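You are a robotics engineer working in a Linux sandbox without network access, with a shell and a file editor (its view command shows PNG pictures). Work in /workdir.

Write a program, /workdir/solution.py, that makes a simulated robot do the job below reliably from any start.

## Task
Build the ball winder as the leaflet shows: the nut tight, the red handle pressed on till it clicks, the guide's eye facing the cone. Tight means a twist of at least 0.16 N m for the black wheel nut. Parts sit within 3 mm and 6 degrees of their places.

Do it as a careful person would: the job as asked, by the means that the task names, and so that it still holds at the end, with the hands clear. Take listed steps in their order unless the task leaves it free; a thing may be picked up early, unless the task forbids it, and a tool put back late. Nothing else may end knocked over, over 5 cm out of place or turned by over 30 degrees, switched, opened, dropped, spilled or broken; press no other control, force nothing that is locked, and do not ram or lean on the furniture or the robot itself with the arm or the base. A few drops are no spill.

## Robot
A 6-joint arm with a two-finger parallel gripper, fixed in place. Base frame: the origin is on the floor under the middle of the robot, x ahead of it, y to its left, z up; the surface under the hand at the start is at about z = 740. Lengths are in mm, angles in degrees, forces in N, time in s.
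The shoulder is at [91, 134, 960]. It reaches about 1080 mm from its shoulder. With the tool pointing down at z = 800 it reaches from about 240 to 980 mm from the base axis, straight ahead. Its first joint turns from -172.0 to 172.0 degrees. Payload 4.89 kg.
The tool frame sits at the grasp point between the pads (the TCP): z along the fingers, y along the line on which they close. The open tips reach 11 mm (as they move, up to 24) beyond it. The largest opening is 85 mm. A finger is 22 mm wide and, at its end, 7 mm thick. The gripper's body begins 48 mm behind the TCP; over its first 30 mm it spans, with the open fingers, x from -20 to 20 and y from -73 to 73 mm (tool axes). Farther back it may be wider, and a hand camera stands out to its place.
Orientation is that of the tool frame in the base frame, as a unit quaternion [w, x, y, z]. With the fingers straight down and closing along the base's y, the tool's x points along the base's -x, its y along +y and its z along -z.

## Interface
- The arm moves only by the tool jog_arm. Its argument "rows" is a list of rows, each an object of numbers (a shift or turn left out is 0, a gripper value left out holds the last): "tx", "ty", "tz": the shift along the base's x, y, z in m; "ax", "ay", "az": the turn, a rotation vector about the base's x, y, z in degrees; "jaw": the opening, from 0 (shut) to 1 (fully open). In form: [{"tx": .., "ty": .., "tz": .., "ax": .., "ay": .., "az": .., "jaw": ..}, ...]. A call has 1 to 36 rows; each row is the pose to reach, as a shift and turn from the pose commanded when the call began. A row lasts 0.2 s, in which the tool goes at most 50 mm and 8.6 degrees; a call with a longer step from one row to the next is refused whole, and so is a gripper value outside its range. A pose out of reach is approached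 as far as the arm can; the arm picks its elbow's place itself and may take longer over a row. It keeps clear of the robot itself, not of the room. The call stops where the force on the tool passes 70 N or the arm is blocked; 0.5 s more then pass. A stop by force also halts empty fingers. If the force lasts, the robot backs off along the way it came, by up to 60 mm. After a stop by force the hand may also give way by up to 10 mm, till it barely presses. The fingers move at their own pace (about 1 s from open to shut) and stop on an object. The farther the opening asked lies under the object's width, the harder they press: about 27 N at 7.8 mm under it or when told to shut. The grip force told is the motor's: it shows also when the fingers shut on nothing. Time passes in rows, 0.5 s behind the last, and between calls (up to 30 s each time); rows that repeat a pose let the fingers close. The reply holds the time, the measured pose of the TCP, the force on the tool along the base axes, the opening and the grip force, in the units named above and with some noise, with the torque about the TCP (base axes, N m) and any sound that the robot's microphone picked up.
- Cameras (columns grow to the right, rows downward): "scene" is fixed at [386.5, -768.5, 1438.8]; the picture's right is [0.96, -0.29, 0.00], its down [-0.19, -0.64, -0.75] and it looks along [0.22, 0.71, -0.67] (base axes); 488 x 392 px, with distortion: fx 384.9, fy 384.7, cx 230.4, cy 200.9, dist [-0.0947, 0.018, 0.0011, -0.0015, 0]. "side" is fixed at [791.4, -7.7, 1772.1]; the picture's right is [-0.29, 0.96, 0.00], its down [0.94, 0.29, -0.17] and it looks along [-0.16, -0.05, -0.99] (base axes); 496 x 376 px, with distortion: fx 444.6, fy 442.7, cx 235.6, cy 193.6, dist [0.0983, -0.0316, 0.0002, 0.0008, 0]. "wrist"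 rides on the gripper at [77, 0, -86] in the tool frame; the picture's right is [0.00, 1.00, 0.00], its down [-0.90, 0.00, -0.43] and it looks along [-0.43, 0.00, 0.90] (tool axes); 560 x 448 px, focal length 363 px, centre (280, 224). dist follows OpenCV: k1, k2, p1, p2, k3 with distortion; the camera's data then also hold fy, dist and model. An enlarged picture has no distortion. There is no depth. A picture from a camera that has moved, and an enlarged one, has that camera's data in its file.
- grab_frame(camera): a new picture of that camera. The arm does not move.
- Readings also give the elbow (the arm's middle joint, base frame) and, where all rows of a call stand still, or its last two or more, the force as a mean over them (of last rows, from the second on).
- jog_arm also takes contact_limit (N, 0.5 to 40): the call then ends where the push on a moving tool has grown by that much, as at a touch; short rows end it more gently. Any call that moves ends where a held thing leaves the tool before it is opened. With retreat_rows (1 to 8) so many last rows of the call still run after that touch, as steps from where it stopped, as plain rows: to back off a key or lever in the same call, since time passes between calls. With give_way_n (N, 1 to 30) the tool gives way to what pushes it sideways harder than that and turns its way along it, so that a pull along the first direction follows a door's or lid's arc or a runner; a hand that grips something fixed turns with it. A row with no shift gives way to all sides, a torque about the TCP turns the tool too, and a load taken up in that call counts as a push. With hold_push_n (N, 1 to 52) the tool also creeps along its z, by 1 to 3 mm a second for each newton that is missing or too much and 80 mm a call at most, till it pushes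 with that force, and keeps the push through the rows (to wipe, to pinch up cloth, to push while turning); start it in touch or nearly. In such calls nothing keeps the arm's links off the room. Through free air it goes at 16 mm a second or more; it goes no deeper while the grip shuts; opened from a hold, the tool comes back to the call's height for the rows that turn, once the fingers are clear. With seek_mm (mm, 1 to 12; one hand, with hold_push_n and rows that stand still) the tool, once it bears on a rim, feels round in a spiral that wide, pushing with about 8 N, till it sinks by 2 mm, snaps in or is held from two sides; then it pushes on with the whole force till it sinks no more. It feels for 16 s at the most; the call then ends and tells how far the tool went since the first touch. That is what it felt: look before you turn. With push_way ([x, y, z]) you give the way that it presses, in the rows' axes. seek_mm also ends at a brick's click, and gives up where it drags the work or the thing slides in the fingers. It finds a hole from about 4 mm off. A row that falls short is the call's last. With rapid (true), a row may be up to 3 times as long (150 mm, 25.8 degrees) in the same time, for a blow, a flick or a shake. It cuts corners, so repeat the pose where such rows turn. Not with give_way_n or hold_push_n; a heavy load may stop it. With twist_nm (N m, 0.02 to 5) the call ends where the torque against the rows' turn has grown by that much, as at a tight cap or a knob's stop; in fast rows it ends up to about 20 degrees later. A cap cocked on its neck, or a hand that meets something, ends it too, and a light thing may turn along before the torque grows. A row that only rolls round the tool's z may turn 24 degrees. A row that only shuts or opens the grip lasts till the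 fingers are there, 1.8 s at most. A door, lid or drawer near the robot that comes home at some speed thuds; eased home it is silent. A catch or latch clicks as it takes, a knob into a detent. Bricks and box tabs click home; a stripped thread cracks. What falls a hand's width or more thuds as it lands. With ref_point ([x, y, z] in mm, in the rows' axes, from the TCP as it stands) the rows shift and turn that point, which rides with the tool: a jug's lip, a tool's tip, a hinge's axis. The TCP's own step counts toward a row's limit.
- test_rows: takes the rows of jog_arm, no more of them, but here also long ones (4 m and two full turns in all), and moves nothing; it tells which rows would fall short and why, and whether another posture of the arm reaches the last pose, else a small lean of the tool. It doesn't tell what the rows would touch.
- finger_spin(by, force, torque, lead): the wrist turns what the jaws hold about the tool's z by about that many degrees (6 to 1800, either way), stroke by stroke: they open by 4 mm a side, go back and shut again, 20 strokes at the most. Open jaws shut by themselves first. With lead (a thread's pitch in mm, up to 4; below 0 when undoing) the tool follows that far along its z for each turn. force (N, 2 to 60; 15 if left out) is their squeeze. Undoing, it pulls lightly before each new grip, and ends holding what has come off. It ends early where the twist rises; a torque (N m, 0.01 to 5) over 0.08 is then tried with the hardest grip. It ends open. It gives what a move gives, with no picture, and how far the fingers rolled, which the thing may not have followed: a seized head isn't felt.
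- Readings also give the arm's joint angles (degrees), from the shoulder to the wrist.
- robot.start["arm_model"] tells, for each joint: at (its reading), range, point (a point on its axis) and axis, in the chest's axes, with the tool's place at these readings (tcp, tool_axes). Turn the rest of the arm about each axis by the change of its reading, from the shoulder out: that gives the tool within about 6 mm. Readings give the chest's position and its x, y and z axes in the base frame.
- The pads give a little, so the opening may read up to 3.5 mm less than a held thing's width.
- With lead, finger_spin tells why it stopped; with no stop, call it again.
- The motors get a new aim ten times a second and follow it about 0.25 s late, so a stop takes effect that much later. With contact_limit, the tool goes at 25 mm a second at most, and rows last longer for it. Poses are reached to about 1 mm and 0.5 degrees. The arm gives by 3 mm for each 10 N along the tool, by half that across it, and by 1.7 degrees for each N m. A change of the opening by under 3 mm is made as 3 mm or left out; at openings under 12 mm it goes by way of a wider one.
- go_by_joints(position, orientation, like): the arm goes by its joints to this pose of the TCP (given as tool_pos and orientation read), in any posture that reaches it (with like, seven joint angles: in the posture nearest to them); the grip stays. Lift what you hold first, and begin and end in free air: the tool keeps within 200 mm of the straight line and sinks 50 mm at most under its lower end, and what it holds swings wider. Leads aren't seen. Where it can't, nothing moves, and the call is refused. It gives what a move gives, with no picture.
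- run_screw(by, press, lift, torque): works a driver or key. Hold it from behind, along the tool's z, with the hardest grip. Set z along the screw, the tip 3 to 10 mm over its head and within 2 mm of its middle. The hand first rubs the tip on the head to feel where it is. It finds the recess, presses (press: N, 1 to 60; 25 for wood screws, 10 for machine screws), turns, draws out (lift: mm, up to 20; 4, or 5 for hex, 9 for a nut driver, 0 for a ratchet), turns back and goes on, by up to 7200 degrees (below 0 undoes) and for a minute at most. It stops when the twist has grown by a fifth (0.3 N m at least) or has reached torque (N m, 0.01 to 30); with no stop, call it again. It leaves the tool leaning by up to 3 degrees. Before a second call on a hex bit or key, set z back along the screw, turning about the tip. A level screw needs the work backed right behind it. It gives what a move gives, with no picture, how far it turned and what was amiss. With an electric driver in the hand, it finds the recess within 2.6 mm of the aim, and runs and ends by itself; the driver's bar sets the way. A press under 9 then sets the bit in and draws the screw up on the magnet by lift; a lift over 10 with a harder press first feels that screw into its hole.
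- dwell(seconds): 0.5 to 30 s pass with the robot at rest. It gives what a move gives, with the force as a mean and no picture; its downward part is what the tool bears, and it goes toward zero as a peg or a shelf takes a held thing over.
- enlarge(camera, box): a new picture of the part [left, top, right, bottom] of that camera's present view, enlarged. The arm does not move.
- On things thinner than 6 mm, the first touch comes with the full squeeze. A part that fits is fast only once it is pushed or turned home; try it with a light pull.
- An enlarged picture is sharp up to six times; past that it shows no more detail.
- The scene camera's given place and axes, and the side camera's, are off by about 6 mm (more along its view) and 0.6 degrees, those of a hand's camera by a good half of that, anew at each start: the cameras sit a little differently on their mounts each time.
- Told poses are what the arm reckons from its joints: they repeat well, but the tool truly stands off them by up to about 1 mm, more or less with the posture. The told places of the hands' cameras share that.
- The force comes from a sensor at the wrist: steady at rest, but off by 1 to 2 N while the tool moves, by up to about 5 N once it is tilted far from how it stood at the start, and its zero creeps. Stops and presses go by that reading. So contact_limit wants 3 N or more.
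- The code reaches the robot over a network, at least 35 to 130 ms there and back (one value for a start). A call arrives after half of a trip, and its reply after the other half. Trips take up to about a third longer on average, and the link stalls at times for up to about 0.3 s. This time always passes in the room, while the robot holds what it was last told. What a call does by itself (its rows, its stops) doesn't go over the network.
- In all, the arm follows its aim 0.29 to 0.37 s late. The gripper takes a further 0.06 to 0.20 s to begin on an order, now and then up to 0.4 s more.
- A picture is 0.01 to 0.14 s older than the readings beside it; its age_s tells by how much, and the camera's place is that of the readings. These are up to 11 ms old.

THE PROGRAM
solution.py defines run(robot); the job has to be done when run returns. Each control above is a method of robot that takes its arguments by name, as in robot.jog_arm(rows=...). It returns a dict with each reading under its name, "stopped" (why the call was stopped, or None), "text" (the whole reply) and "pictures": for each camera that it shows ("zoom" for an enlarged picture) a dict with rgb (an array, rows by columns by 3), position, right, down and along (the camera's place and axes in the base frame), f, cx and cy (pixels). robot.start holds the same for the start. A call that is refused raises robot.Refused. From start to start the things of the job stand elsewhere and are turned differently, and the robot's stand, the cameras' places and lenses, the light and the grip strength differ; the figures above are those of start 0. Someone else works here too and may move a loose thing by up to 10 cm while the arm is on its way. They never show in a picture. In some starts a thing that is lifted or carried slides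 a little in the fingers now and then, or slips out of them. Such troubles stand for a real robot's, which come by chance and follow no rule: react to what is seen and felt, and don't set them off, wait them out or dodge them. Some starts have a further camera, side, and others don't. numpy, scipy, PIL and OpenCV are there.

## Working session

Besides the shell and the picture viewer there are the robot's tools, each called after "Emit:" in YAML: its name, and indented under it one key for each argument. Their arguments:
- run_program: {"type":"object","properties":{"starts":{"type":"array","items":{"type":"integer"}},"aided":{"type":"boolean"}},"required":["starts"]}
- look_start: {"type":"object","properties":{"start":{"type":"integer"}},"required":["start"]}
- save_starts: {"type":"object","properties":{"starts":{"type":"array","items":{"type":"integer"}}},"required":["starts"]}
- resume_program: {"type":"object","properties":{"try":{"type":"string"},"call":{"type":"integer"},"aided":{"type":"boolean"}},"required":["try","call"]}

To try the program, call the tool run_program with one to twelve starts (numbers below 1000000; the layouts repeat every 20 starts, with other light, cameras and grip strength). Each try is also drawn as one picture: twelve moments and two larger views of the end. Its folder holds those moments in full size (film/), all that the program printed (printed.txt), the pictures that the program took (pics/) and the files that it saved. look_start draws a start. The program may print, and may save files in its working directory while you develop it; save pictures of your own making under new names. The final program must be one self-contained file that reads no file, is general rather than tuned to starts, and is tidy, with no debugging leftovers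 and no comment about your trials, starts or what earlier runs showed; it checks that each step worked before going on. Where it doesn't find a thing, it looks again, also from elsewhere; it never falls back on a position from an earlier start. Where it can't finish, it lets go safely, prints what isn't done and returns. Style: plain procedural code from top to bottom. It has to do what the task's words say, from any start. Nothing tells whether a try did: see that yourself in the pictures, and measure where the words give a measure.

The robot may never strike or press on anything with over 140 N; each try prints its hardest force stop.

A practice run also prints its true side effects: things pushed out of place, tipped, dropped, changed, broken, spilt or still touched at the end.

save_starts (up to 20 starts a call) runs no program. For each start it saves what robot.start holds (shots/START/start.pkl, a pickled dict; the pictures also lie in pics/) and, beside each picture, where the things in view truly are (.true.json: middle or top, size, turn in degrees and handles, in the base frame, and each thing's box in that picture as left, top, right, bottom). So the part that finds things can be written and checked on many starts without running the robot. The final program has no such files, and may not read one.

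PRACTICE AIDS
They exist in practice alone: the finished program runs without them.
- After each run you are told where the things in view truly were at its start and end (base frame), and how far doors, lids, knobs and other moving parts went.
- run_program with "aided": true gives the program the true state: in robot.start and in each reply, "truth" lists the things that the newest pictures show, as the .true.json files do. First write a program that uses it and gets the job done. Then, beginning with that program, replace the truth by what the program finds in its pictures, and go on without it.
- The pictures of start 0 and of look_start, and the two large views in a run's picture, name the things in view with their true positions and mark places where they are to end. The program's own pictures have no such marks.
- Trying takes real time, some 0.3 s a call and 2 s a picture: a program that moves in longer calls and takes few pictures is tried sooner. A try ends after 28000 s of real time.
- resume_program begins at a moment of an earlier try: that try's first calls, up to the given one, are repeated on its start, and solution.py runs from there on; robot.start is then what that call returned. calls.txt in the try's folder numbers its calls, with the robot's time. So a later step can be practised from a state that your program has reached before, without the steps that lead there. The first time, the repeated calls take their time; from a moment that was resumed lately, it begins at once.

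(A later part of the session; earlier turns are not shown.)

View /workdir/pics/sheet_scene_0.png

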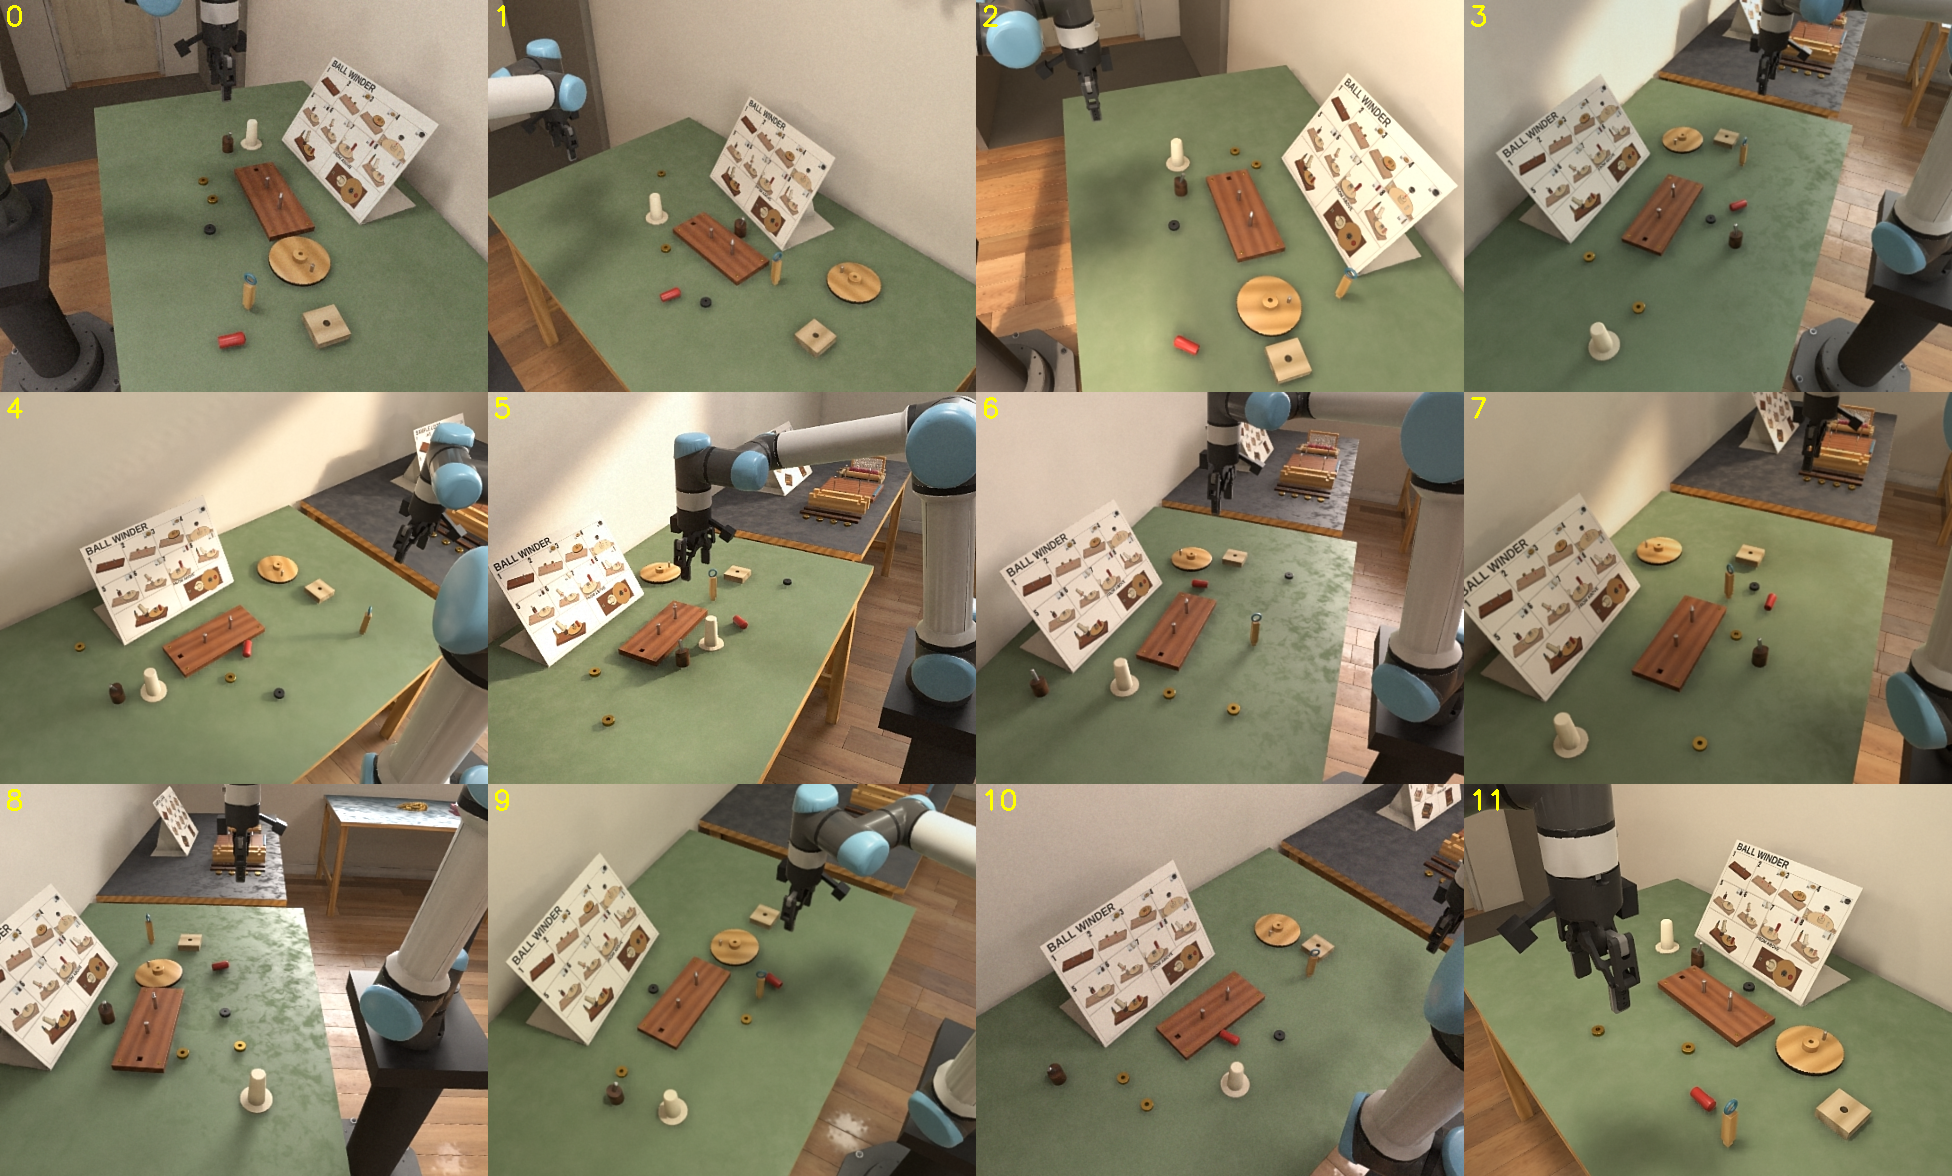

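View /workdir/pics/sheet_wrist_0.png

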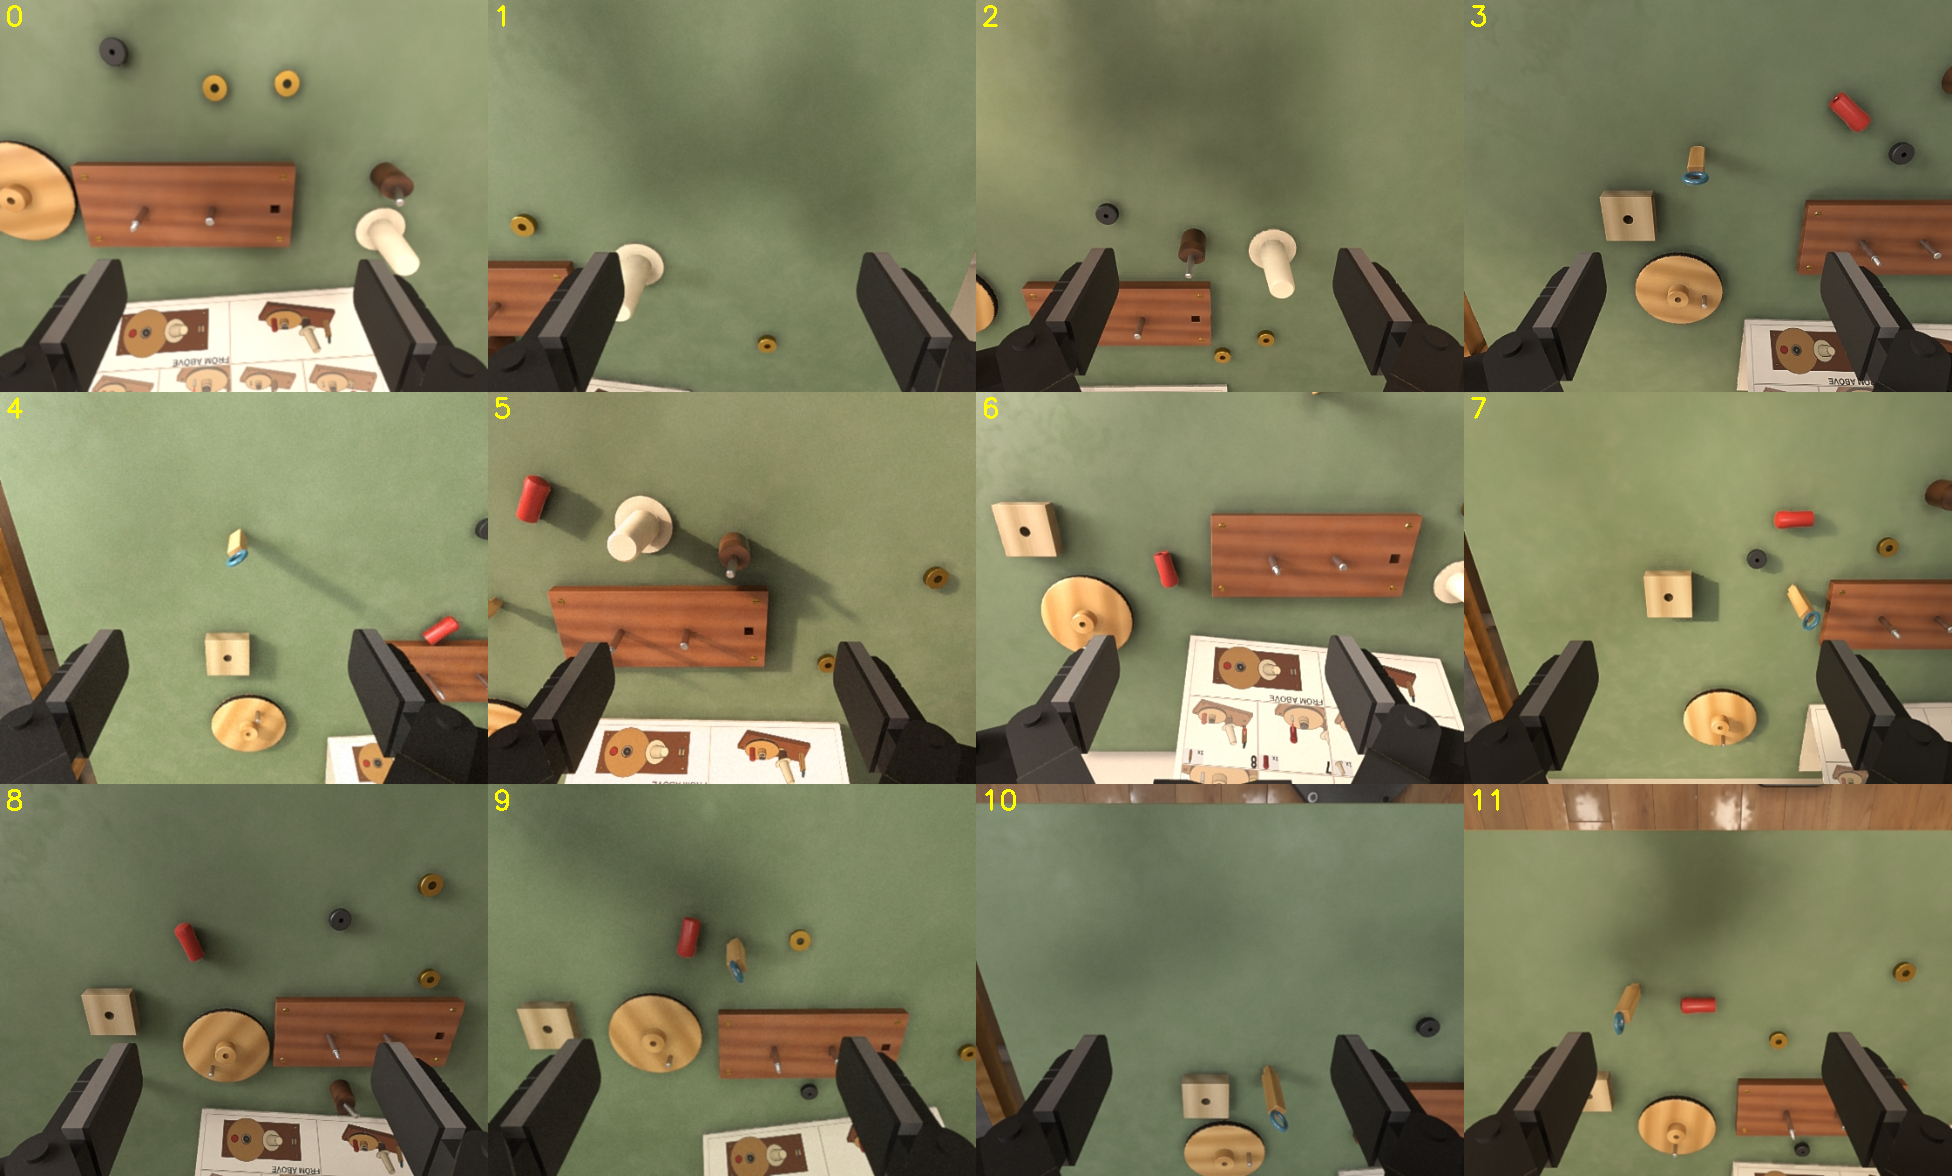

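View /workdir/pics/sheet_scene_1.png

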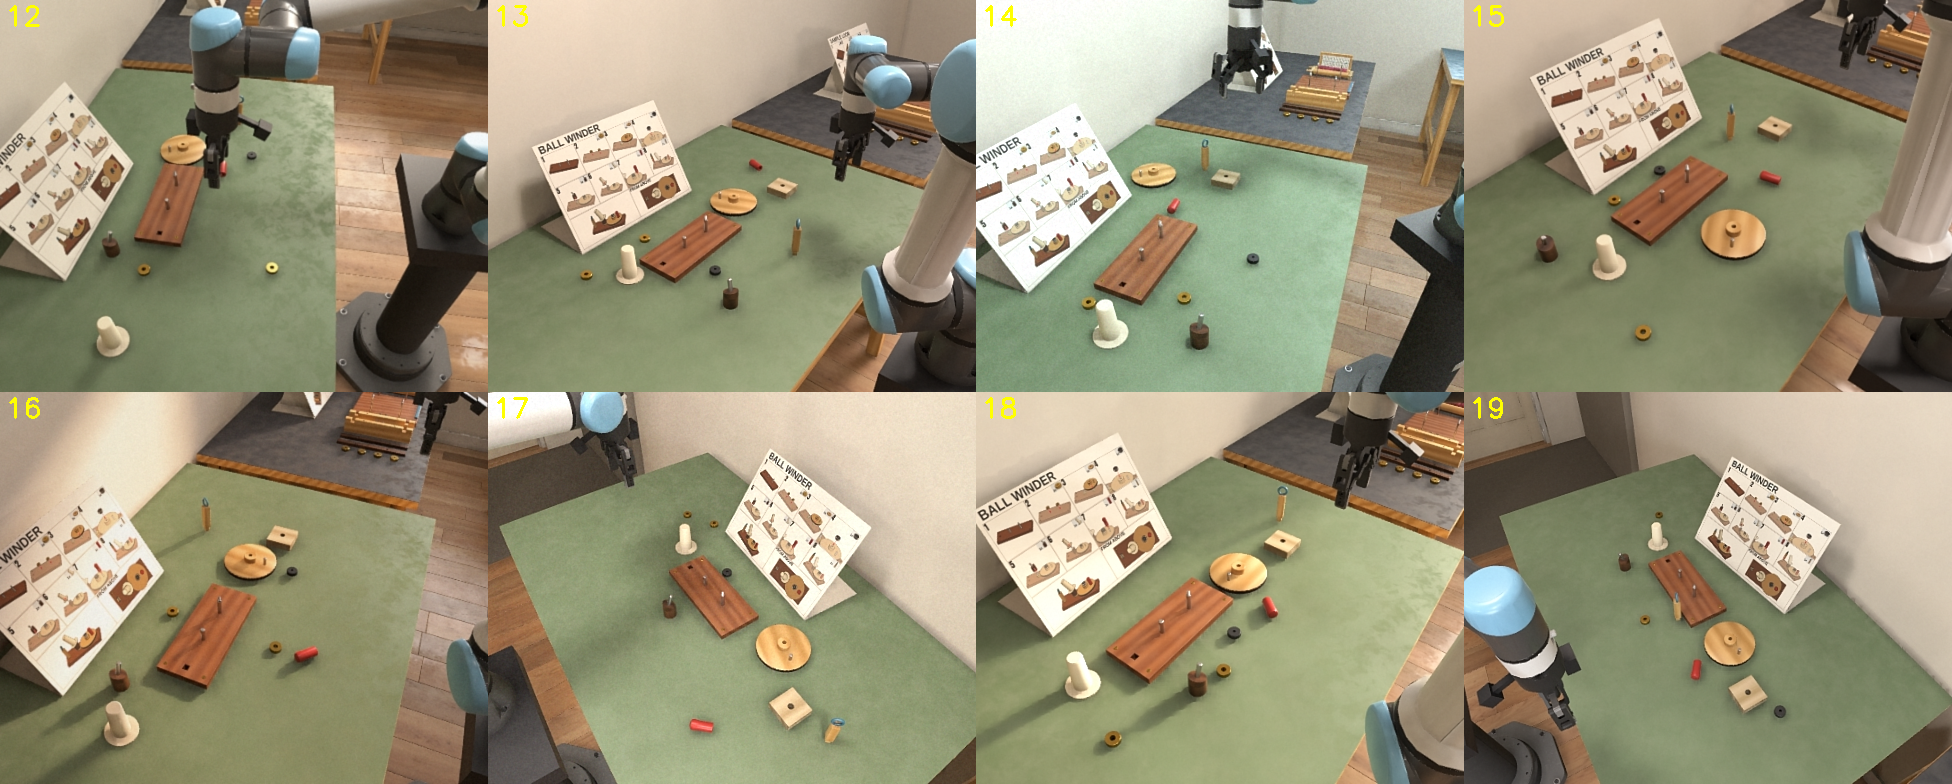

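View /workdir/pics/sheet_wrist_1.png

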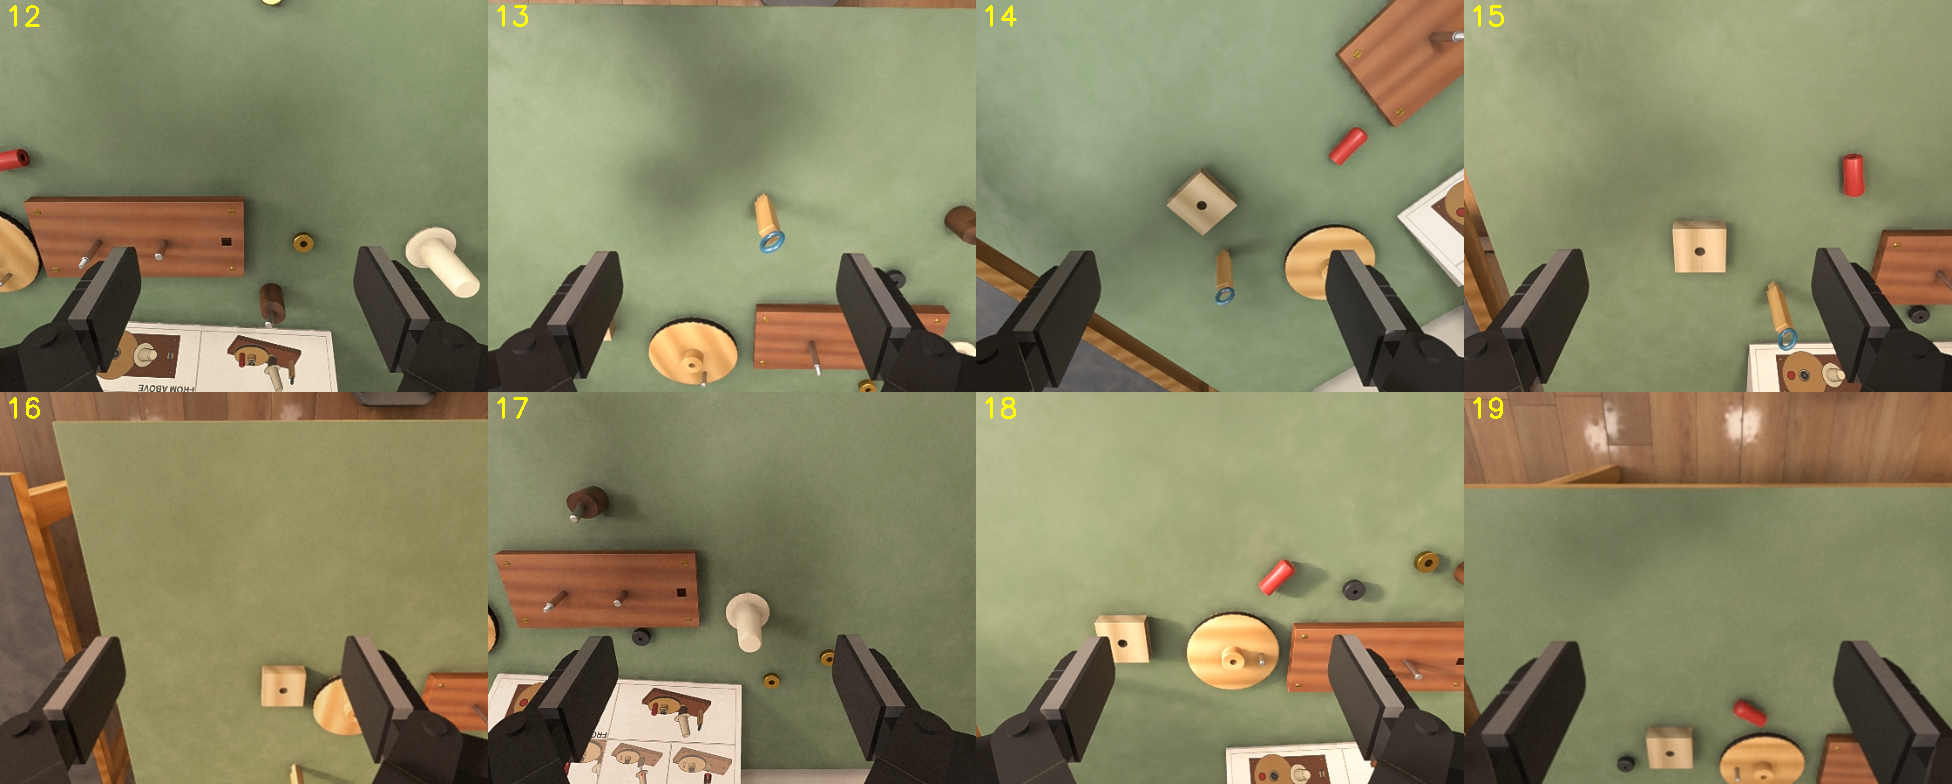

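```bash
cd /workdir && cat > dev_truth.py <<'E'
import json,glob
for s in range(20):
    seen={}
    for f in glob.glob(f'shots/{s}/pics/*.true.json'):
        for t in json.load(open(f))['things']:
            seen[(t['name'],tuple(t['centre']))]=t
    print('--',s)
    for k in sorted(seen): 
        t=seen[k]; print('  ',t['name'],t['centre'],t['size'],t['yaw'],t['tilt'],t['foot_top_z'],{a:b for a,b in t.items() if a not in('name','centre','size','yaw','tilt','foot_top_z','box')} or '')
E
python3 dev_truth.py
cat > solution.py <<'E'
import numpy as np
def run(robot):
    print(robot.start.keys())
    print(robot.start.get('truth'))
    r=robot.jog_arm(rows=[{"tx":0.02*i,"tz":0.005*i} for i in range(1,8)])
    print(r.keys()); print(r['text']); print(r['pictures'].keys())
    r=robot.grab_frame(camera='wrist')
    print(r.keys()); print(r['text'])
    for box in ([110,250,280,390],[280,250,450,390]):
        r=robot.enlarge(camera='wrist',box=box)
        print(r['text'],{k:(v if k!='rgb' else v.shape) for k,v in r['pictures']['zoom'].items()})
    r=robot.enlarge(camera='scene',box=[280,50,445,230])
    r=robot.jog_arm(rows=[{"tx":-0.02*i,"ay":-4*i} for i in range(1,8)])
    r=robot.grab_frame(camera='wrist')
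    for box in ([100,100,460,400],[100,100,290,250],[270,100,460,250],[100,230,290,380],[270,230,460,380]):
        r=robot.enlarge(camera='wrist',box=box)
E
```

```text
-- 0
   ball winder leaflet [991.0, -3.0, 873.0] [420.0, 193.0, 265.0] -85.0 0 [740.0, 1005.0] 
   black wheel nut [545.0, -132.0, 747.0] [28.0, 28.0, 14.0] -123.0 0 [740.0, 754.0] 
   brass bush [578.0, 59.0, 745.0] [28.0, 28.0, 10.0] 63.0 0 [740.0, 750.0] 
   brass bush [583.0, -23.0, 745.0] [28.0, 28.0, 10.0] -66.0 0 [740.0, 750.0] 
   drive wheel [716.0, -284.0, 758.0] [140.0, 140.0, 36.0] -77.0 0 [740.0, 776.0] 
   red crank handle [509.0, -428.0, 752.0] [25.0, 25.0, 51.0] -106.0 88 [736.0, 767.0] 
   slanted spindle head [692.0, 194.0, 776.0] [36.0, 36.0, 71.0] 133.0 0 [740.0, 811.0] 
   winding cone [774.0, 204.0, 783.0] [68.0, 68.0, 86.0] -100.0 0 [740.0, 826.0] 
   yarn guide [565.0, -362.0, 796.0] [18.0, 31.0, 112.0] 37.0 0 [740.0, 852.0] 
-- 1
   black wheel nut [623.0, -150.0, 747.0] [28.0, 28.0, 14.0] -155.0 0 [740.0, 754.0] 
   brass bush [667.0, 80.0, 745.0] [28.0, 28.0, 10.0] 178.0 0 [740.0, 750.0] 
   brass bush [875.0, 392.0, 745.0] [28.0, 28.0, 10.0] -157.0 0 [740.0, 750.0] 
   drive wheel [958.0, -354.0, 758.0] [140.0, 140.0, 36.0] 90.0 0 [740.0, 776.0] 
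   red crank handle [571.0, -73.0, 752.0] [25.0, 25.0, 51.0] -114.0 88 [736.0, 767.0] 
   slanted spindle head [869.0, -11.0, 776.0] [36.0, 36.0, 71.0] 95.0 0 [740.0, 811.0] 
   winding cone [730.0, 213.0, 783.0] [68.0, 68.0, 86.0] -38.0 0 [740.0, 826.0] 
   yarn guide [807.0, -213.0, 796.0] [18.0, 31.0, 112.0] 82.0 0 [740.0, 852.0] 
-- 2
   black wheel nut [653.0, 39.0, 747.0] [28.0, 28.0, 14.0] 108.0 0 [740.0, 754.0] 
   brass bush [891.0, 267.0, 745.0] [28.0, 28.0, 10.0] 134.0 0 [740.0, 750.0] 
   brass bush [932.0, 194.0, 745.0] [28.0, 28.0, 10.0] 111.0 0 [740.0, 750.0] 
   drive wheel [803.0, -230.0, 758.0] [140.0, 140.0, 36.0] -11.0 0 [740.0, 776.0] 
   red crank handle [609.0, -269.0, 752.0] [25.0, 25.0, 51.0] -120.0 88 [736.0, 767.0] 
   slanted spindle head [698.0, 153.0, 776.0] [36.0, 36.0, 71.0] 169.0 0 [740.0, 811.0] 
   winding cone [715.0, 265.0, 783.0] [68.0, 68.0, 86.0] 89.0 0 [740.0, 826.0] 
   yarn guide [965.0, -250.0, 796.0] [18.0, 31.0, 112.0] -150.0 0 [740.0, 852.0] 
-- 3
   black wheel nut [603.0, 58.0, 747.0] [28.0, 28.0, 14.0] 32.0 0 [740.0, 754.0] 
   brass bush [654.0, 379.0, 745.0] [28.0, 28.0, 10.0] -135.0 0 [740.0, 750.0] 
   brass bush [843.0, 306.0, 745.0] [28.0, 28.0, 10.0] -118.0 0 [740.0, 750.0] 
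   drilled offcut [694.0, -305.0, 751.0] [70.0, 70.0, 22.0] -90.0 0 [740.0, 762.0] 
   drive wheel [832.0, -241.0, 758.0] [140.0, 140.0, 36.0] 78.0 0 [740.0, 776.0] 
   red crank handle [551.0, -19.0, 752.0] [25.0, 25.0, 51.0] -128.0 88 [738.0, 765.0] 
   slanted spindle head [513.0, 106.0, 776.0] [36.0, 36.0, 71.0] 140.0 0 [740.0, 811.0] 
   winding cone [679.0, 491.0, 783.0] [68.0, 68.0, 86.0] -40.0 0 [740.0, 826.0] 
   yarn guide [601.0, -207.0, 796.0] [18.0, 31.0, 112.0] -179.0 0 [740.0, 852.0] 
-- 4
   black wheel nut [534.0, 8.0, 747.0] [28.0, 28.0, 14.0] -105.0 0 [740.0, 754.0] 
   brass bush [651.0, 79.0, 745.0] [28.0, 28.0, 10.0] 3.0 0 [740.0, 750.0] 
   brass bush [990.0, 364.0, 745.0] [28.0, 28.0, 10.0] -145.0 0 [740.0, 750.0] 
   drilled offcut [744.0, -355.0, 751.0] [70.0, 70.0, 22.0] -90.0 0 [740.0, 762.0] 
   drive wheel [910.0, -320.0, 758.0] [140.0, 140.0, 36.0] 157.0 0 [740.0, 776.0] 
   red crank handle [697.0, -15.0, 752.0] [25.0, 25.0, 51.0] -43.0 88 [738.0, 765.0] 
   slanted spindle head [774.0, 349.0, 776.0] [36.0, 36.0, 71.0] -82.0 0 [740.0, 811.0] 
   winding cone [739.0, 264.0, 783.0] [68.0, 68.0, 86.0] -83.0 0 [740.0, 826.0] 
   yarn guide [544.0, -335.0, 796.0] [18.0, 31.0, 112.0] 32.0 0 [740.0, 852.0] 
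-- 5
   black wheel nut [575.0, -385.0, 747.0] [28.0, 28.0, 14.0] 90.0 0 [740.0, 754.0] 
   brass bush [711.0, 391.0, 745.0] [28.0, 28.0, 10.0] -90.0 0 [740.0, 750.0] 
   brass bush [848.0, 269.0, 745.0] [28.0, 28.0, 10.0] -91.0 0 [740.0, 750.0] 
   drive wheel [988.0, -253.0, 758.0] [140.0, 140.0, 36.0] -106.0 0 [740.0, 776.0] 
   red crank handle [611.0, -95.0, 752.0] [25.0, 25.0, 51.0] -33.0 88 [738.0, 765.0] 
   slanted spindle head [670.0, 131.0, 776.0] [36.0, 36.0, 71.0] 153.0 0 [740.0, 811.0] 
   winding cone [643.0, 24.0, 783.0] [68.0, 68.0, 86.0] 149.0 0 [740.0, 826.0] 
   yarn guide [748.0, -186.0, 796.0] [18.0, 31.0, 112.0] -45.0 0 [740.0, 852.0] 
-- 6
   ball winder leaflet [939.0, -43.0, 873.0] [420.0, 193.0, 265.0] -96.0 0 [740.0, 1005.0] 
   black wheel nut [446.0, -420.0, 747.0] [28.0, 28.0, 14.0] 25.0 0 [740.0, 754.0] 
   brass bush [461.0, 138.0, 745.0] [28.0, 28.0, 10.0] 83.0 0 [740.0, 750.0] 
   brass bush [616.0, 149.0, 745.0] [28.0, 28.0, 10.0] -92.0 0 [740.0, 750.0] 
   drilled offcut [644.0, -455.0, 751.0] [70.0, 70.0, 22.0] -90.0 0 [740.0, 762.0] 
   drive wheel [784.0, -401.0, 758.0] [140.0, 140.0, 36.0] -1.0 0 [740.0, 776.0] 
   red crank handle [703.0, -271.0, 752.0] [25.0, 25.0, 51.0] -166.0 88 [738.0, 765.0] 
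   slanted spindle head [907.0, 252.0, 776.0] [36.0, 36.0, 71.0] 156.0 0 [740.0, 811.0] 
   winding cone [727.0, 164.0, 783.0] [68.0, 68.0, 86.0] 50.0 0 [740.0, 826.0] 
   yarn guide [475.0, -82.0, 796.0] [18.0, 31.0, 112.0] 118.0 0 [740.0, 852.0] 
-- 7
   black wheel nut [587.0, -323.0, 747.0] [28.0, 28.0, 14.0] 13.0 0 [740.0, 754.0] 
   brass bush [534.0, 171.0, 745.0] [28.0, 28.0, 10.0] 24.0 0 [740.0, 750.0] 
   brass bush [570.0, -131.0, 745.0] [28.0, 28.0, 10.0] 84.0 0 [740.0, 750.0] 
   drilled offcut [644.0, -455.0, 751.0] [70.0, 70.0, 22.0] -90.0 0 [740.0, 762.0] 
   drive wheel [912.0, -372.0, 758.0] [140.0, 140.0, 36.0] 9.0 0 [740.0, 776.0] 
   red crank handle [528.0, -276.0, 752.0] [25.0, 25.0, 51.0] 171.0 88 [736.0, 767.0] 
   slanted spindle head [494.0, -77.0, 776.0] [36.0, 36.0, 71.0] 150.0 0 [740.0, 811.0] 
   winding cone [767.0, 272.0, 783.0] [68.0, 68.0, 86.0] 26.0 0 [740.0, 826.0] 
   yarn guide [640.0, -261.0, 796.0] [18.0, 31.0, 112.0] 55.0 0 [740.0, 852.0] 
-- 8
   black wheel nut [502.0, -74.0, 747.0] [28.0, 28.0, 14.0] -110.0 0 [740.0, 754.0] 
   brass bush [458.0, 38.0, 745.0] [28.0, 28.0, 10.0] -147.0 0 [740.0, 750.0] 
   brass bush [591.0, 68.0, 745.0] [28.0, 28.0, 10.0] 159.0 0 [740.0, 750.0] 
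   drilled offcut [644.0, -405.0, 751.0] [70.0, 70.0, 22.0] -90.0 0 [740.0, 762.0] 
   drive wheel [713.0, -232.0, 758.0] [140.0, 140.0, 36.0] -35.0 0 [740.0, 776.0] 
   red crank handle [532.0, -278.0, 752.0] [25.0, 25.0, 51.0] 20.0 88 [738.0, 765.0] 
   slanted spindle head [804.0, -35.0, 776.0] [36.0, 36.0, 71.0] -56.0 0 [740.0, 811.0] 
   winding cone [417.0, 180.0, 783.0] [68.0, 68.0, 86.0] 145.0 0 [740.0, 826.0] 
   yarn guide [776.0, -409.0, 796.0] [18.0, 31.0, 112.0] 35.0 0 [740.0, 852.0] 
-- 9
   black wheel nut [882.0, 46.0, 747.0] [28.0, 28.0, 14.0] 107.0 0 [740.0, 754.0] 
   brass bush [615.0, 7.0, 745.0] [28.0, 28.0, 10.0] -64.0 0 [740.0, 750.0] 
   brass bush [805.0, 295.0, 745.0] [28.0, 28.0, 10.0] -139.0 0 [740.0, 750.0] 
   drive wheel [765.0, -201.0, 758.0] [140.0, 140.0, 36.0] 28.0 0 [740.0, 776.0] 
   red crank handle [610.0, -141.0, 752.0] [25.0, 25.0, 51.0] 166.0 88 [738.0, 765.0] 
   slanted spindle head [774.0, 356.0, 776.0] [36.0, 36.0, 71.0] 54.0 0 [740.0, 811.0] 
   winding cone [641.0, 317.0, 783.0] [68.0, 68.0, 86.0] 157.0 0 [740.0, 826.0] 
   yarn guide [621.0, -80.0, 796.0] [18.0, 31.0, 112.0] -63.0 0 [740.0, 852.0] 
-- 10
   black wheel nut [517.0, -94.0, 747.0] [28.0, 28.0, 14.0] -99.0 0 [740.0, 754.0] 
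   brass bush [596.0, 267.0, 745.0] [28.0, 28.0, 10.0] 33.0 0 [740.0, 750.0] 
   brass bush [687.0, 268.0, 745.0] [28.0, 28.0, 10.0] 112.0 0 [740.0, 750.0] 
   drilled offcut [644.0, -405.0, 751.0] [70.0, 70.0, 22.0] -90.0 0 [740.0, 762.0] 
   drive wheel [777.0, -375.0, 758.0] [140.0, 140.0, 36.0] 96.0 0 [740.0, 776.0] 
   red crank handle [596.0, 5.0, 752.0] [25.0, 25.0, 51.0] 94.0 88 [736.0, 767.0] 
   slanted spindle head [792.0, 384.0, 776.0] [36.0, 36.0, 71.0] -60.0 0 [740.0, 811.0] 
   winding cone [500.0, 81.0, 783.0] [68.0, 68.0, 86.0] 52.0 0 [740.0, 826.0] 
   yarn guide [598.0, -309.0, 796.0] [18.0, 31.0, 112.0] 144.0 0 [740.0, 852.0] 
-- 11
   black wheel nut [892.0, -76.0, 747.0] [28.0, 28.0, 14.0] 130.0 0 [740.0, 754.0] 
   brass bush [525.0, 23.0, 745.0] [28.0, 28.0, 10.0] 19.0 0 [740.0, 750.0] 
   brass bush [643.0, -145.0, 745.0] [28.0, 28.0, 10.0] 95.0 0 [740.0, 750.0] 
   drive wheel [831.0, -312.0, 758.0] [140.0, 140.0, 36.0] -6.0 0 [740.0, 776.0] 
   red crank handle [576.0, -270.0, 752.0] [25.0, 25.0, 51.0] 170.0 88 [736.0, 767.0] 
   slanted spindle head [866.0, 90.0, 776.0] [36.0, 36.0, 71.0] 139.0 0 [740.0, 811.0] 
   winding cone [858.0, 213.0, 783.0] [68.0, 68.0, 86.0] 170.0 0 [740.0, 826.0] 
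   yarn guide [552.0, -361.0, 796.0] [18.0, 31.0, 112.0] -88.0 0 [740.0, 852.0] 
-- 12
   black wheel nut [596.0, -189.0, 747.0] [28.0, 28.0, 14.0] 15.0 0 [740.0, 754.0] 
   brass bush [496.0, 203.0, 745.0] [28.0, 28.0, 10.0] -128.0 0 [740.0, 750.0] 
   brass bush [793.0, 257.0, 745.0] [28.0, 28.0, 10.0] -68.0 0 [740.0, 750.0] 
   drive wheel [806.0, -184.0, 758.0] [140.0, 140.0, 36.0] 31.0 0 [740.0, 776.0] 
   red crank handle [672.0, -116.0, 752.0] [25.0, 25.0, 51.0] 101.0 88 [738.0, 765.0] 
   slanted spindle head [887.0, 216.0, 776.0] [36.0, 36.0, 71.0] 59.0 0 [740.0, 811.0] 
   winding cone [805.0, 439.0, 783.0] [68.0, 68.0, 86.0] -47.0 0 [740.0, 826.0] 
   yarn guide [658.0, -352.0, 796.0] [18.0, 31.0, 112.0] 87.0 0 [740.0, 852.0] 
-- 13
   black wheel nut [621.0, 35.0, 747.0] [28.0, 28.0, 14.0] -112.0 0 [740.0, 754.0] 
   brass bush [855.0, 43.0, 745.0] [28.0, 28.0, 10.0] -7.0 0 [740.0, 750.0] 
   brass bush [862.0, 240.0, 745.0] [28.0, 28.0, 10.0] -53.0 0 [740.0, 750.0] 
   drilled offcut [694.0, -405.0, 751.0] [70.0, 70.0, 22.0] -90.0 0 [740.0, 762.0] 
   drive wheel [771.0, -251.0, 758.0] [140.0, 140.0, 36.0] 24.0 0 [740.0, 776.0] 
   red crank handle [845.0, -481.0, 752.0] [25.0, 25.0, 51.0] 161.0 88 [738.0, 765.0] 
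   slanted spindle head [527.0, 100.0, 776.0] [36.0, 36.0, 71.0] 149.0 0 [740.0, 811.0] 
   winding cone [781.0, 171.0, 783.0] [68.0, 68.0, 86.0] 26.0 0 [740.0, 826.0] 
   yarn guide [503.0, -153.0, 796.0] [18.0, 31.0, 112.0] 36.0 0 [740.0, 852.0] 
-- 14
   black wheel nut [214.0, 501.0, 747.0] [28.0, 28.0, 14.0] 171.0 0 [740.0, 754.0] 
   brass bush [160.0, 689.0, 745.0] [28.0, 28.0, 10.0] 61.0 0 [740.0, 750.0] 
   brass bush [218.0, 879.0, 745.0] [28.0, 28.0, 10.0] -157.0 0 [740.0, 750.0] 
   drilled offcut [565.0, 416.0, 751.0] [70.0, 70.0, 22.0] -45.0 0 [740.0, 762.0] 
   drive wheel [677.0, 614.0, 758.0] [140.0, 140.0, 36.0] 95.0 0 [740.0, 776.0] 
   red crank handle [483.0, 610.0, 752.0] [25.0, 25.0, 51.0] -36.0 88 [738.0, 765.0] 
   slanted spindle head [49.0, 696.0, 776.0] [36.0, 36.0, 71.0] 134.0 0 [740.0, 811.0] 
   winding cone [127.0, 851.0, 783.0] [68.0, 68.0, 86.0] 74.0 0 [740.0, 826.0] 
   yarn guide [659.0, 448.0, 796.0] [18.0, 31.0, 112.0] -154.0 0 [740.0, 852.0] 
-- 15
   black wheel nut [773.0, -68.0, 747.0] [28.0, 28.0, 14.0] 135.0 0 [740.0, 754.0] 
   brass bush [491.0, 285.0, 745.0] [28.0, 28.0, 10.0] 15.0 0 [740.0, 750.0] 
   brass bush [783.0, 78.0, 745.0] [28.0, 28.0, 10.0] -173.0 0 [740.0, 750.0] 
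   drilled offcut [644.0, -405.0, 751.0] [70.0, 70.0, 22.0] -90.0 0 [740.0, 762.0] 
   drive wheel [506.0, -11.0, 758.0] [140.0, 140.0, 36.0] 121.0 0 [740.0, 776.0] 
   red crank handle [540.0, -215.0, 752.0] [25.0, 25.0, 51.0] -167.0 88 [738.0, 765.0] 
   slanted spindle head [770.0, 279.0, 776.0] [36.0, 36.0, 71.0] -22.0 0 [740.0, 811.0] 
   winding cone [650.0, 218.0, 783.0] [68.0, 68.0, 86.0] -117.0 0 [740.0, 826.0] 
   yarn guide [721.0, -297.0, 796.0] [18.0, 31.0, 112.0] 44.0 0 [740.0, 852.0] 
-- 16
   black wheel nut [625.0, -284.0, 747.0] [28.0, 28.0, 14.0] -28.0 0 [740.0, 754.0] 
   brass bush [580.0, -33.0, 745.0] [28.0, 28.0, 10.0] -159.0 0 [740.0, 750.0] 
   brass bush [844.0, -37.0, 745.0] [28.0, 28.0, 10.0] -132.0 0 [740.0, 750.0] 
   drive wheel [741.0, -279.0, 758.0] [140.0, 140.0, 36.0] 176.0 0 [740.0, 776.0] 
   red crank handle [511.0, -36.0, 752.0] [25.0, 25.0, 51.0] -130.0 88 [738.0, 765.0] 
   slanted spindle head [845.0, 188.0, 776.0] [36.0, 36.0, 71.0] 78.0 0 [740.0, 811.0] 
   winding cone [786.0, 277.0, 783.0] [68.0, 68.0, 86.0] 3.0 0 [740.0, 826.0] 
   yarn guide [913.0, -368.0, 796.0] [18.0, 31.0, 112.0] -120.0 0 [740.0, 852.0] 
-- 17
   black wheel nut [767.0, 80.0, 747.0] [28.0, 28.0, 14.0] 72.0 0 [740.0, 754.0] 
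   brass bush [813.0, 387.0, 745.0] [28.0, 28.0, 10.0] -8.0 0 [740.0, 750.0] 
   brass bush [861.0, 293.0, 745.0] [28.0, 28.0, 10.0] -116.0 0 [740.0, 750.0] 
   drive wheel [738.0, -216.0, 758.0] [140.0, 140.0, 36.0] -107.0 0 [740.0, 776.0] 
   red crank handle [454.0, -278.0, 752.0] [25.0, 25.0, 51.0] -122.0 88 [736.0, 767.0] 
   slanted spindle head [554.0, 44.0, 776.0] [36.0, 36.0, 71.0] -180.0 0 [740.0, 811.0] 
   winding cone [727.0, 250.0, 783.0] [68.0, 68.0, 86.0] -114.0 0 [740.0, 826.0] 
   yarn guide [669.0, -457.0, 796.0] [18.0, 31.0, 112.0] -136.0 0 [740.0, 852.0] 
-- 18
   black wheel nut [567.0, -78.0, 747.0] [28.0, 28.0, 14.0] 145.0 0 [740.0, 754.0] 
   brass bush [528.0, 13.0, 745.0] [28.0, 28.0, 10.0] -165.0 0 [740.0, 750.0] 
   brass bush [593.0, 252.0, 745.0] [28.0, 28.0, 10.0] 104.0 0 [740.0, 750.0] 
   drilled offcut [644.0, -405.0, 751.0] [70.0, 70.0, 22.0] -90.0 0 [740.0, 762.0] 
   drive wheel [673.0, -244.0, 758.0] [140.0, 140.0, 36.0] 92.0 0 [740.0, 776.0] 
   red crank handle [545.0, -186.0, 752.0] [25.0, 25.0, 51.0] -41.0 88 [738.0, 765.0] 
   slanted spindle head [543.0, 76.0, 776.0] [36.0, 36.0, 71.0] 98.0 0 [740.0, 811.0] 
   winding cone [726.0, 206.0, 783.0] [68.0, 68.0, 86.0] 54.0 0 [740.0, 826.0] 
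   yarn guide [713.0, -507.0, 796.0] [18.0, 31.0, 112.0] -68.0 0 [740.0, 852.0] 
-- 19
   black wheel nut [837.0, -483.0, 747.0] [28.0, 28.0, 14.0] 68.0 0 [740.0, 754.0] 
   brass bush [672.0, -66.0, 745.0] [28.0, 28.0, 10.0] 35.0 0 [740.0, 750.0] 
   brass bush [920.0, 341.0, 745.0] [28.0, 28.0, 10.0] -103.0 0 [740.0, 750.0] 
   drive wheel [839.0, -255.0, 758.0] [140.0, 140.0, 36.0] -89.0 0 [740.0, 776.0] 
   red crank handle [717.0, -283.0, 752.0] [25.0, 25.0, 51.0] 52.0 88 [738.0, 765.0] 
   slanted spindle head [707.0, 160.0, 776.0] [36.0, 36.0, 71.0] 8.0 0 [740.0, 811.0] 
   winding cone [849.0, 206.0, 783.0] [68.0, 68.0, 86.0] 163.0 0 [740.0, 826.0] 
   yarn guide [758.0, -106.0, 796.0] [18.0, 31.0, 112.0] -22.0 0 [740.0, 852.0] 
```

Emit:
run_program:
  starts: [0]
  aided: true

```text
start 0: the program ran to its end; ended at 5 s after 12 calls; force stops 0; side effects: none; picture: runs/002_start0/film.png
truly, at the start (base frame, mm): brass bush middle [578.0, 59.0, 745.0], turned 63.0 degrees; brass bush middle [583.0, -23.0, 745.0], turned -66.0 degrees; drive wheel middle [716.0, -284.0, 758.0], turned -77.0 degrees; slanted spindle head middle [692.0, 194.0, 776.0], turned 133.0 degrees; winding cone middle [774.0, 204.0, 783.0], turned -100.0 degrees; yarn guide middle [565.0, -362.0, 796.0], turned 37.0 degrees; black wheel nut middle [545.0, -132.0, 747.0], turned -123.0 degrees; red crank handle middle [509.0, -428.0, 752.0], turned -106.0 degrees; ball winder leaflet middle [991.0, -3.0, 873.0], turned -85.0 degrees
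truly, at the end (base frame, mm): brass bush middle [578.0, 59.0, 745.0], turned 63.0 degrees; brass bush middle [583.0, -23.0, 745.0], turned -66.0 degrees; drive wheel middle [716.0, -284.0, 758.0], turned -77.0 degrees; slanted spindle head middle [692.0, 194.0, 776.0], turned 133.0 degrees; winding cone middle [774.0, 204.0, 783.0], turned -100.0 degrees; yarn guide middle [565.0, -362.0, 796.0], turned 37.0 degrees; black wheel nut middle [545.0, -132.0, 747.0], turned -123.0 degrees; red crank handle middle [509.0, -428.0, 752.0], turned -106.0 degrees; ball winder leaflet middle [991.0, -3.0, 873.0], turned -85.0 degrees
 'brass bush', 'centre': [583.0, -23.0, 745.0], 'size': [28.0, 28.0, 10.0], 'yaw': -66.0, 'tilt': 0, 'foot_top_z': [740.0, 750.0]}, {'name': 'drive wheel', 'centre': [716.0, -284.0, 758.0], 'size': [140.0, 140.0, 36.0], 'yaw': -77.0, 'tilt': 0, 'foot_top_z': [740.0, 776.0]}, {'name': 'slanted spindle head', 'centre': [692.0, 194.0, 776.0], 'size': [36.0, 36.0, 71.0], 'yaw': 133.0, 'tilt': 0, 'foot_top_z': [740.0, 811.0]}, {'name': 'winding cone', 'centre': [774.0, 204.0, 783.0], 'size': [68.0, 68.0, 86.0], 'yaw': -100.0, 'tilt': 0, 'foot_top_z': [740.0, 826.0]}, {'name': 'yarn guide', 'centre': [565.0, -362.0, 796.0], 'size': [18.0, 31.0, 112.0], 'yaw': 37.0, 'tilt': 0, 'foot_top_z': [740.0, 852.0]}, {'name': 'black wheel nut', 'centre': [545.0, -132.0, 747.0], 'size': [28.0, 28.0, 14.0], 'yaw': -123.0, 'tilt': 0, 'foot_top_z': [740.0, 754.0]}, {'name': 'red crank handle', 'centre': [509.0, -428.0, 752.0], 'size': [25.0, 25.0, 51.0], 'yaw': -106.0, 'tilt': 88, 'foot_top_z': [736.0, 767.0]}, {'name': 'ball winder leaflet', 'centre': [991.0, -3.0, 873.0], 'size': [420.0, 193.0, 265.0], 'yaw': -85.0, 'tilt': 0, 'foot_top_z': [740.0, 1005.0]}]
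dict_keys(['stopped', 'text', 't', 'tool_pos', 'orientation', 'ft_force', 'moment', 'width', 'gripper_force', 'joint angles', 'elbow', "joints allow a turn about the tool's z of", 'chest position', 'chest axes', 'truth', 'pictures'])
t: 2.1
tool_pos: [756.3, 8.9, 1082.3]
orientation: [0.0, 0.0, 1.0, 0.0]
ft_force: [0.4, 0.0, 0.8]
moment: [-0.01, 0.06, 0.0]
width: 85.2
gripper_force: 0.1
joint angles: [-10.4, 26.8, 0.0, 65.4, 92.2, 90.0, -10.4]
elbow: [250.0, -28.0, 1339.1]
joints allow a turn about the tool's z of: [180.0, -160.0]
chest position: [-0.1, 0.2, 960.0]
chest axes: [[1.0, 0.0, 0.0], [0.0, 1.0, 0.0], [0.0, 0.0, 1.0]]
dict_keys([])
dict_keys(['stopped', 'text', 'taken', 'truth', 'pictures'])
taken
3.20 times; it has an f, cx and cy of its own {'position': array([ 680.5,    9.4, 1169.2]), 'right': array([3.e-04, 1.e+00, 1.e-04]), 'down': array([ 9.020e-01, -4.000e-04,  4.316e-01]), 'along': array([ 4.316e-01, -1.000e-04, -9.020e-01]), 'f': 1162.7, 'cx': 552.0, 'cy': -83.2, 'age_s': 0.115, 'rgb': (448, 560, 3)}
3.20 times; it has an f, cx and cy of its own {'position': array([ 680.4,    9.4, 1169.3]), 'right': array([3.e-04, 1.e+00, 2.e-04]), 'down': array([ 9.018e-01, -4.000e-04,  4.320e-01]), 'along': array([ 0.432 , -0.    , -0.9018]), 'f': 1162.7, 'cx': 8.0, 'cy': -83.2, 'age_s': 0.128, 'rgb': (448, 560, 3)}
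```

```bash
cd /workdir && ls -R runs/002_start0 | head -60; cat runs/002_start0/calls.txt; cd runs/002_start0/pics; python3 -c "
from PIL import Image; import glob
fs=sorted(glob.glob('*.png')); print(fs)
ims=[Image.open(f).convert('RGB').resize((560,448)) for f in fs]
W=Image.new('RGB',(560*4,448*((len(ims)+3)//4)))
for i,m in enumerate(ims): W.paste(m.rotate(180) if 'scene' not in fs[i] else m,(560*(i%4),448*(i//4)))
W.save('/workdir/pics/leaf.png')"
```

```text
runs/002_start0:
calls.txt
film
film.png
pics
printed.txt
solution.py

runs/002_start0/film:
00_0s.png
01_0s.png
02_0s.png
03_0s.png
04_0s.png
05_0s.png
06_5s.png
07_5s.png
08_5s.png
09_5s.png
10_5s.png
11_5s.png

runs/002_start0/pics:
000_scene.json
000_scene.png
000_side.json
000_side.png
000_wrist.json
000_wrist.png
002_wrist.json
002_wrist.png
003_zoom.json
003_zoom.png
004_zoom.json
004_zoom.png
005_zoom.json
005_zoom.png
007_wrist.json
007_wrist.png
008_zoom.json
008_zoom.png
009_zoom.json
009_zoom.png
010_zoom.json
010_zoom.png
011_zoom.json
011_zoom.png
012_zoom.json
012_zoom.png
1 2.1 s jog_arm
2 2.1 s grab_frame
3 2.2 s enlarge
4 2.3 s enlarge
5 2.4 s enlarge
6 4.5 s jog_arm
7 4.6 s grab_frame
8 4.7 s enlarge
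9 4.7 s enlarge
10 4.8 s enlarge
11 4.9 s enlarge
12 5.0 s enlarge
['000_scene.png', '000_side.png', '000_wrist.png', '002_wrist.png', '003_zoom.png', '004_zoom.png', '005_zoom.png', '007_wrist.png', '008_zoom.png', '009_zoom.png', '010_zoom.png', '011_zoom.png', '012_zoom.png']
```

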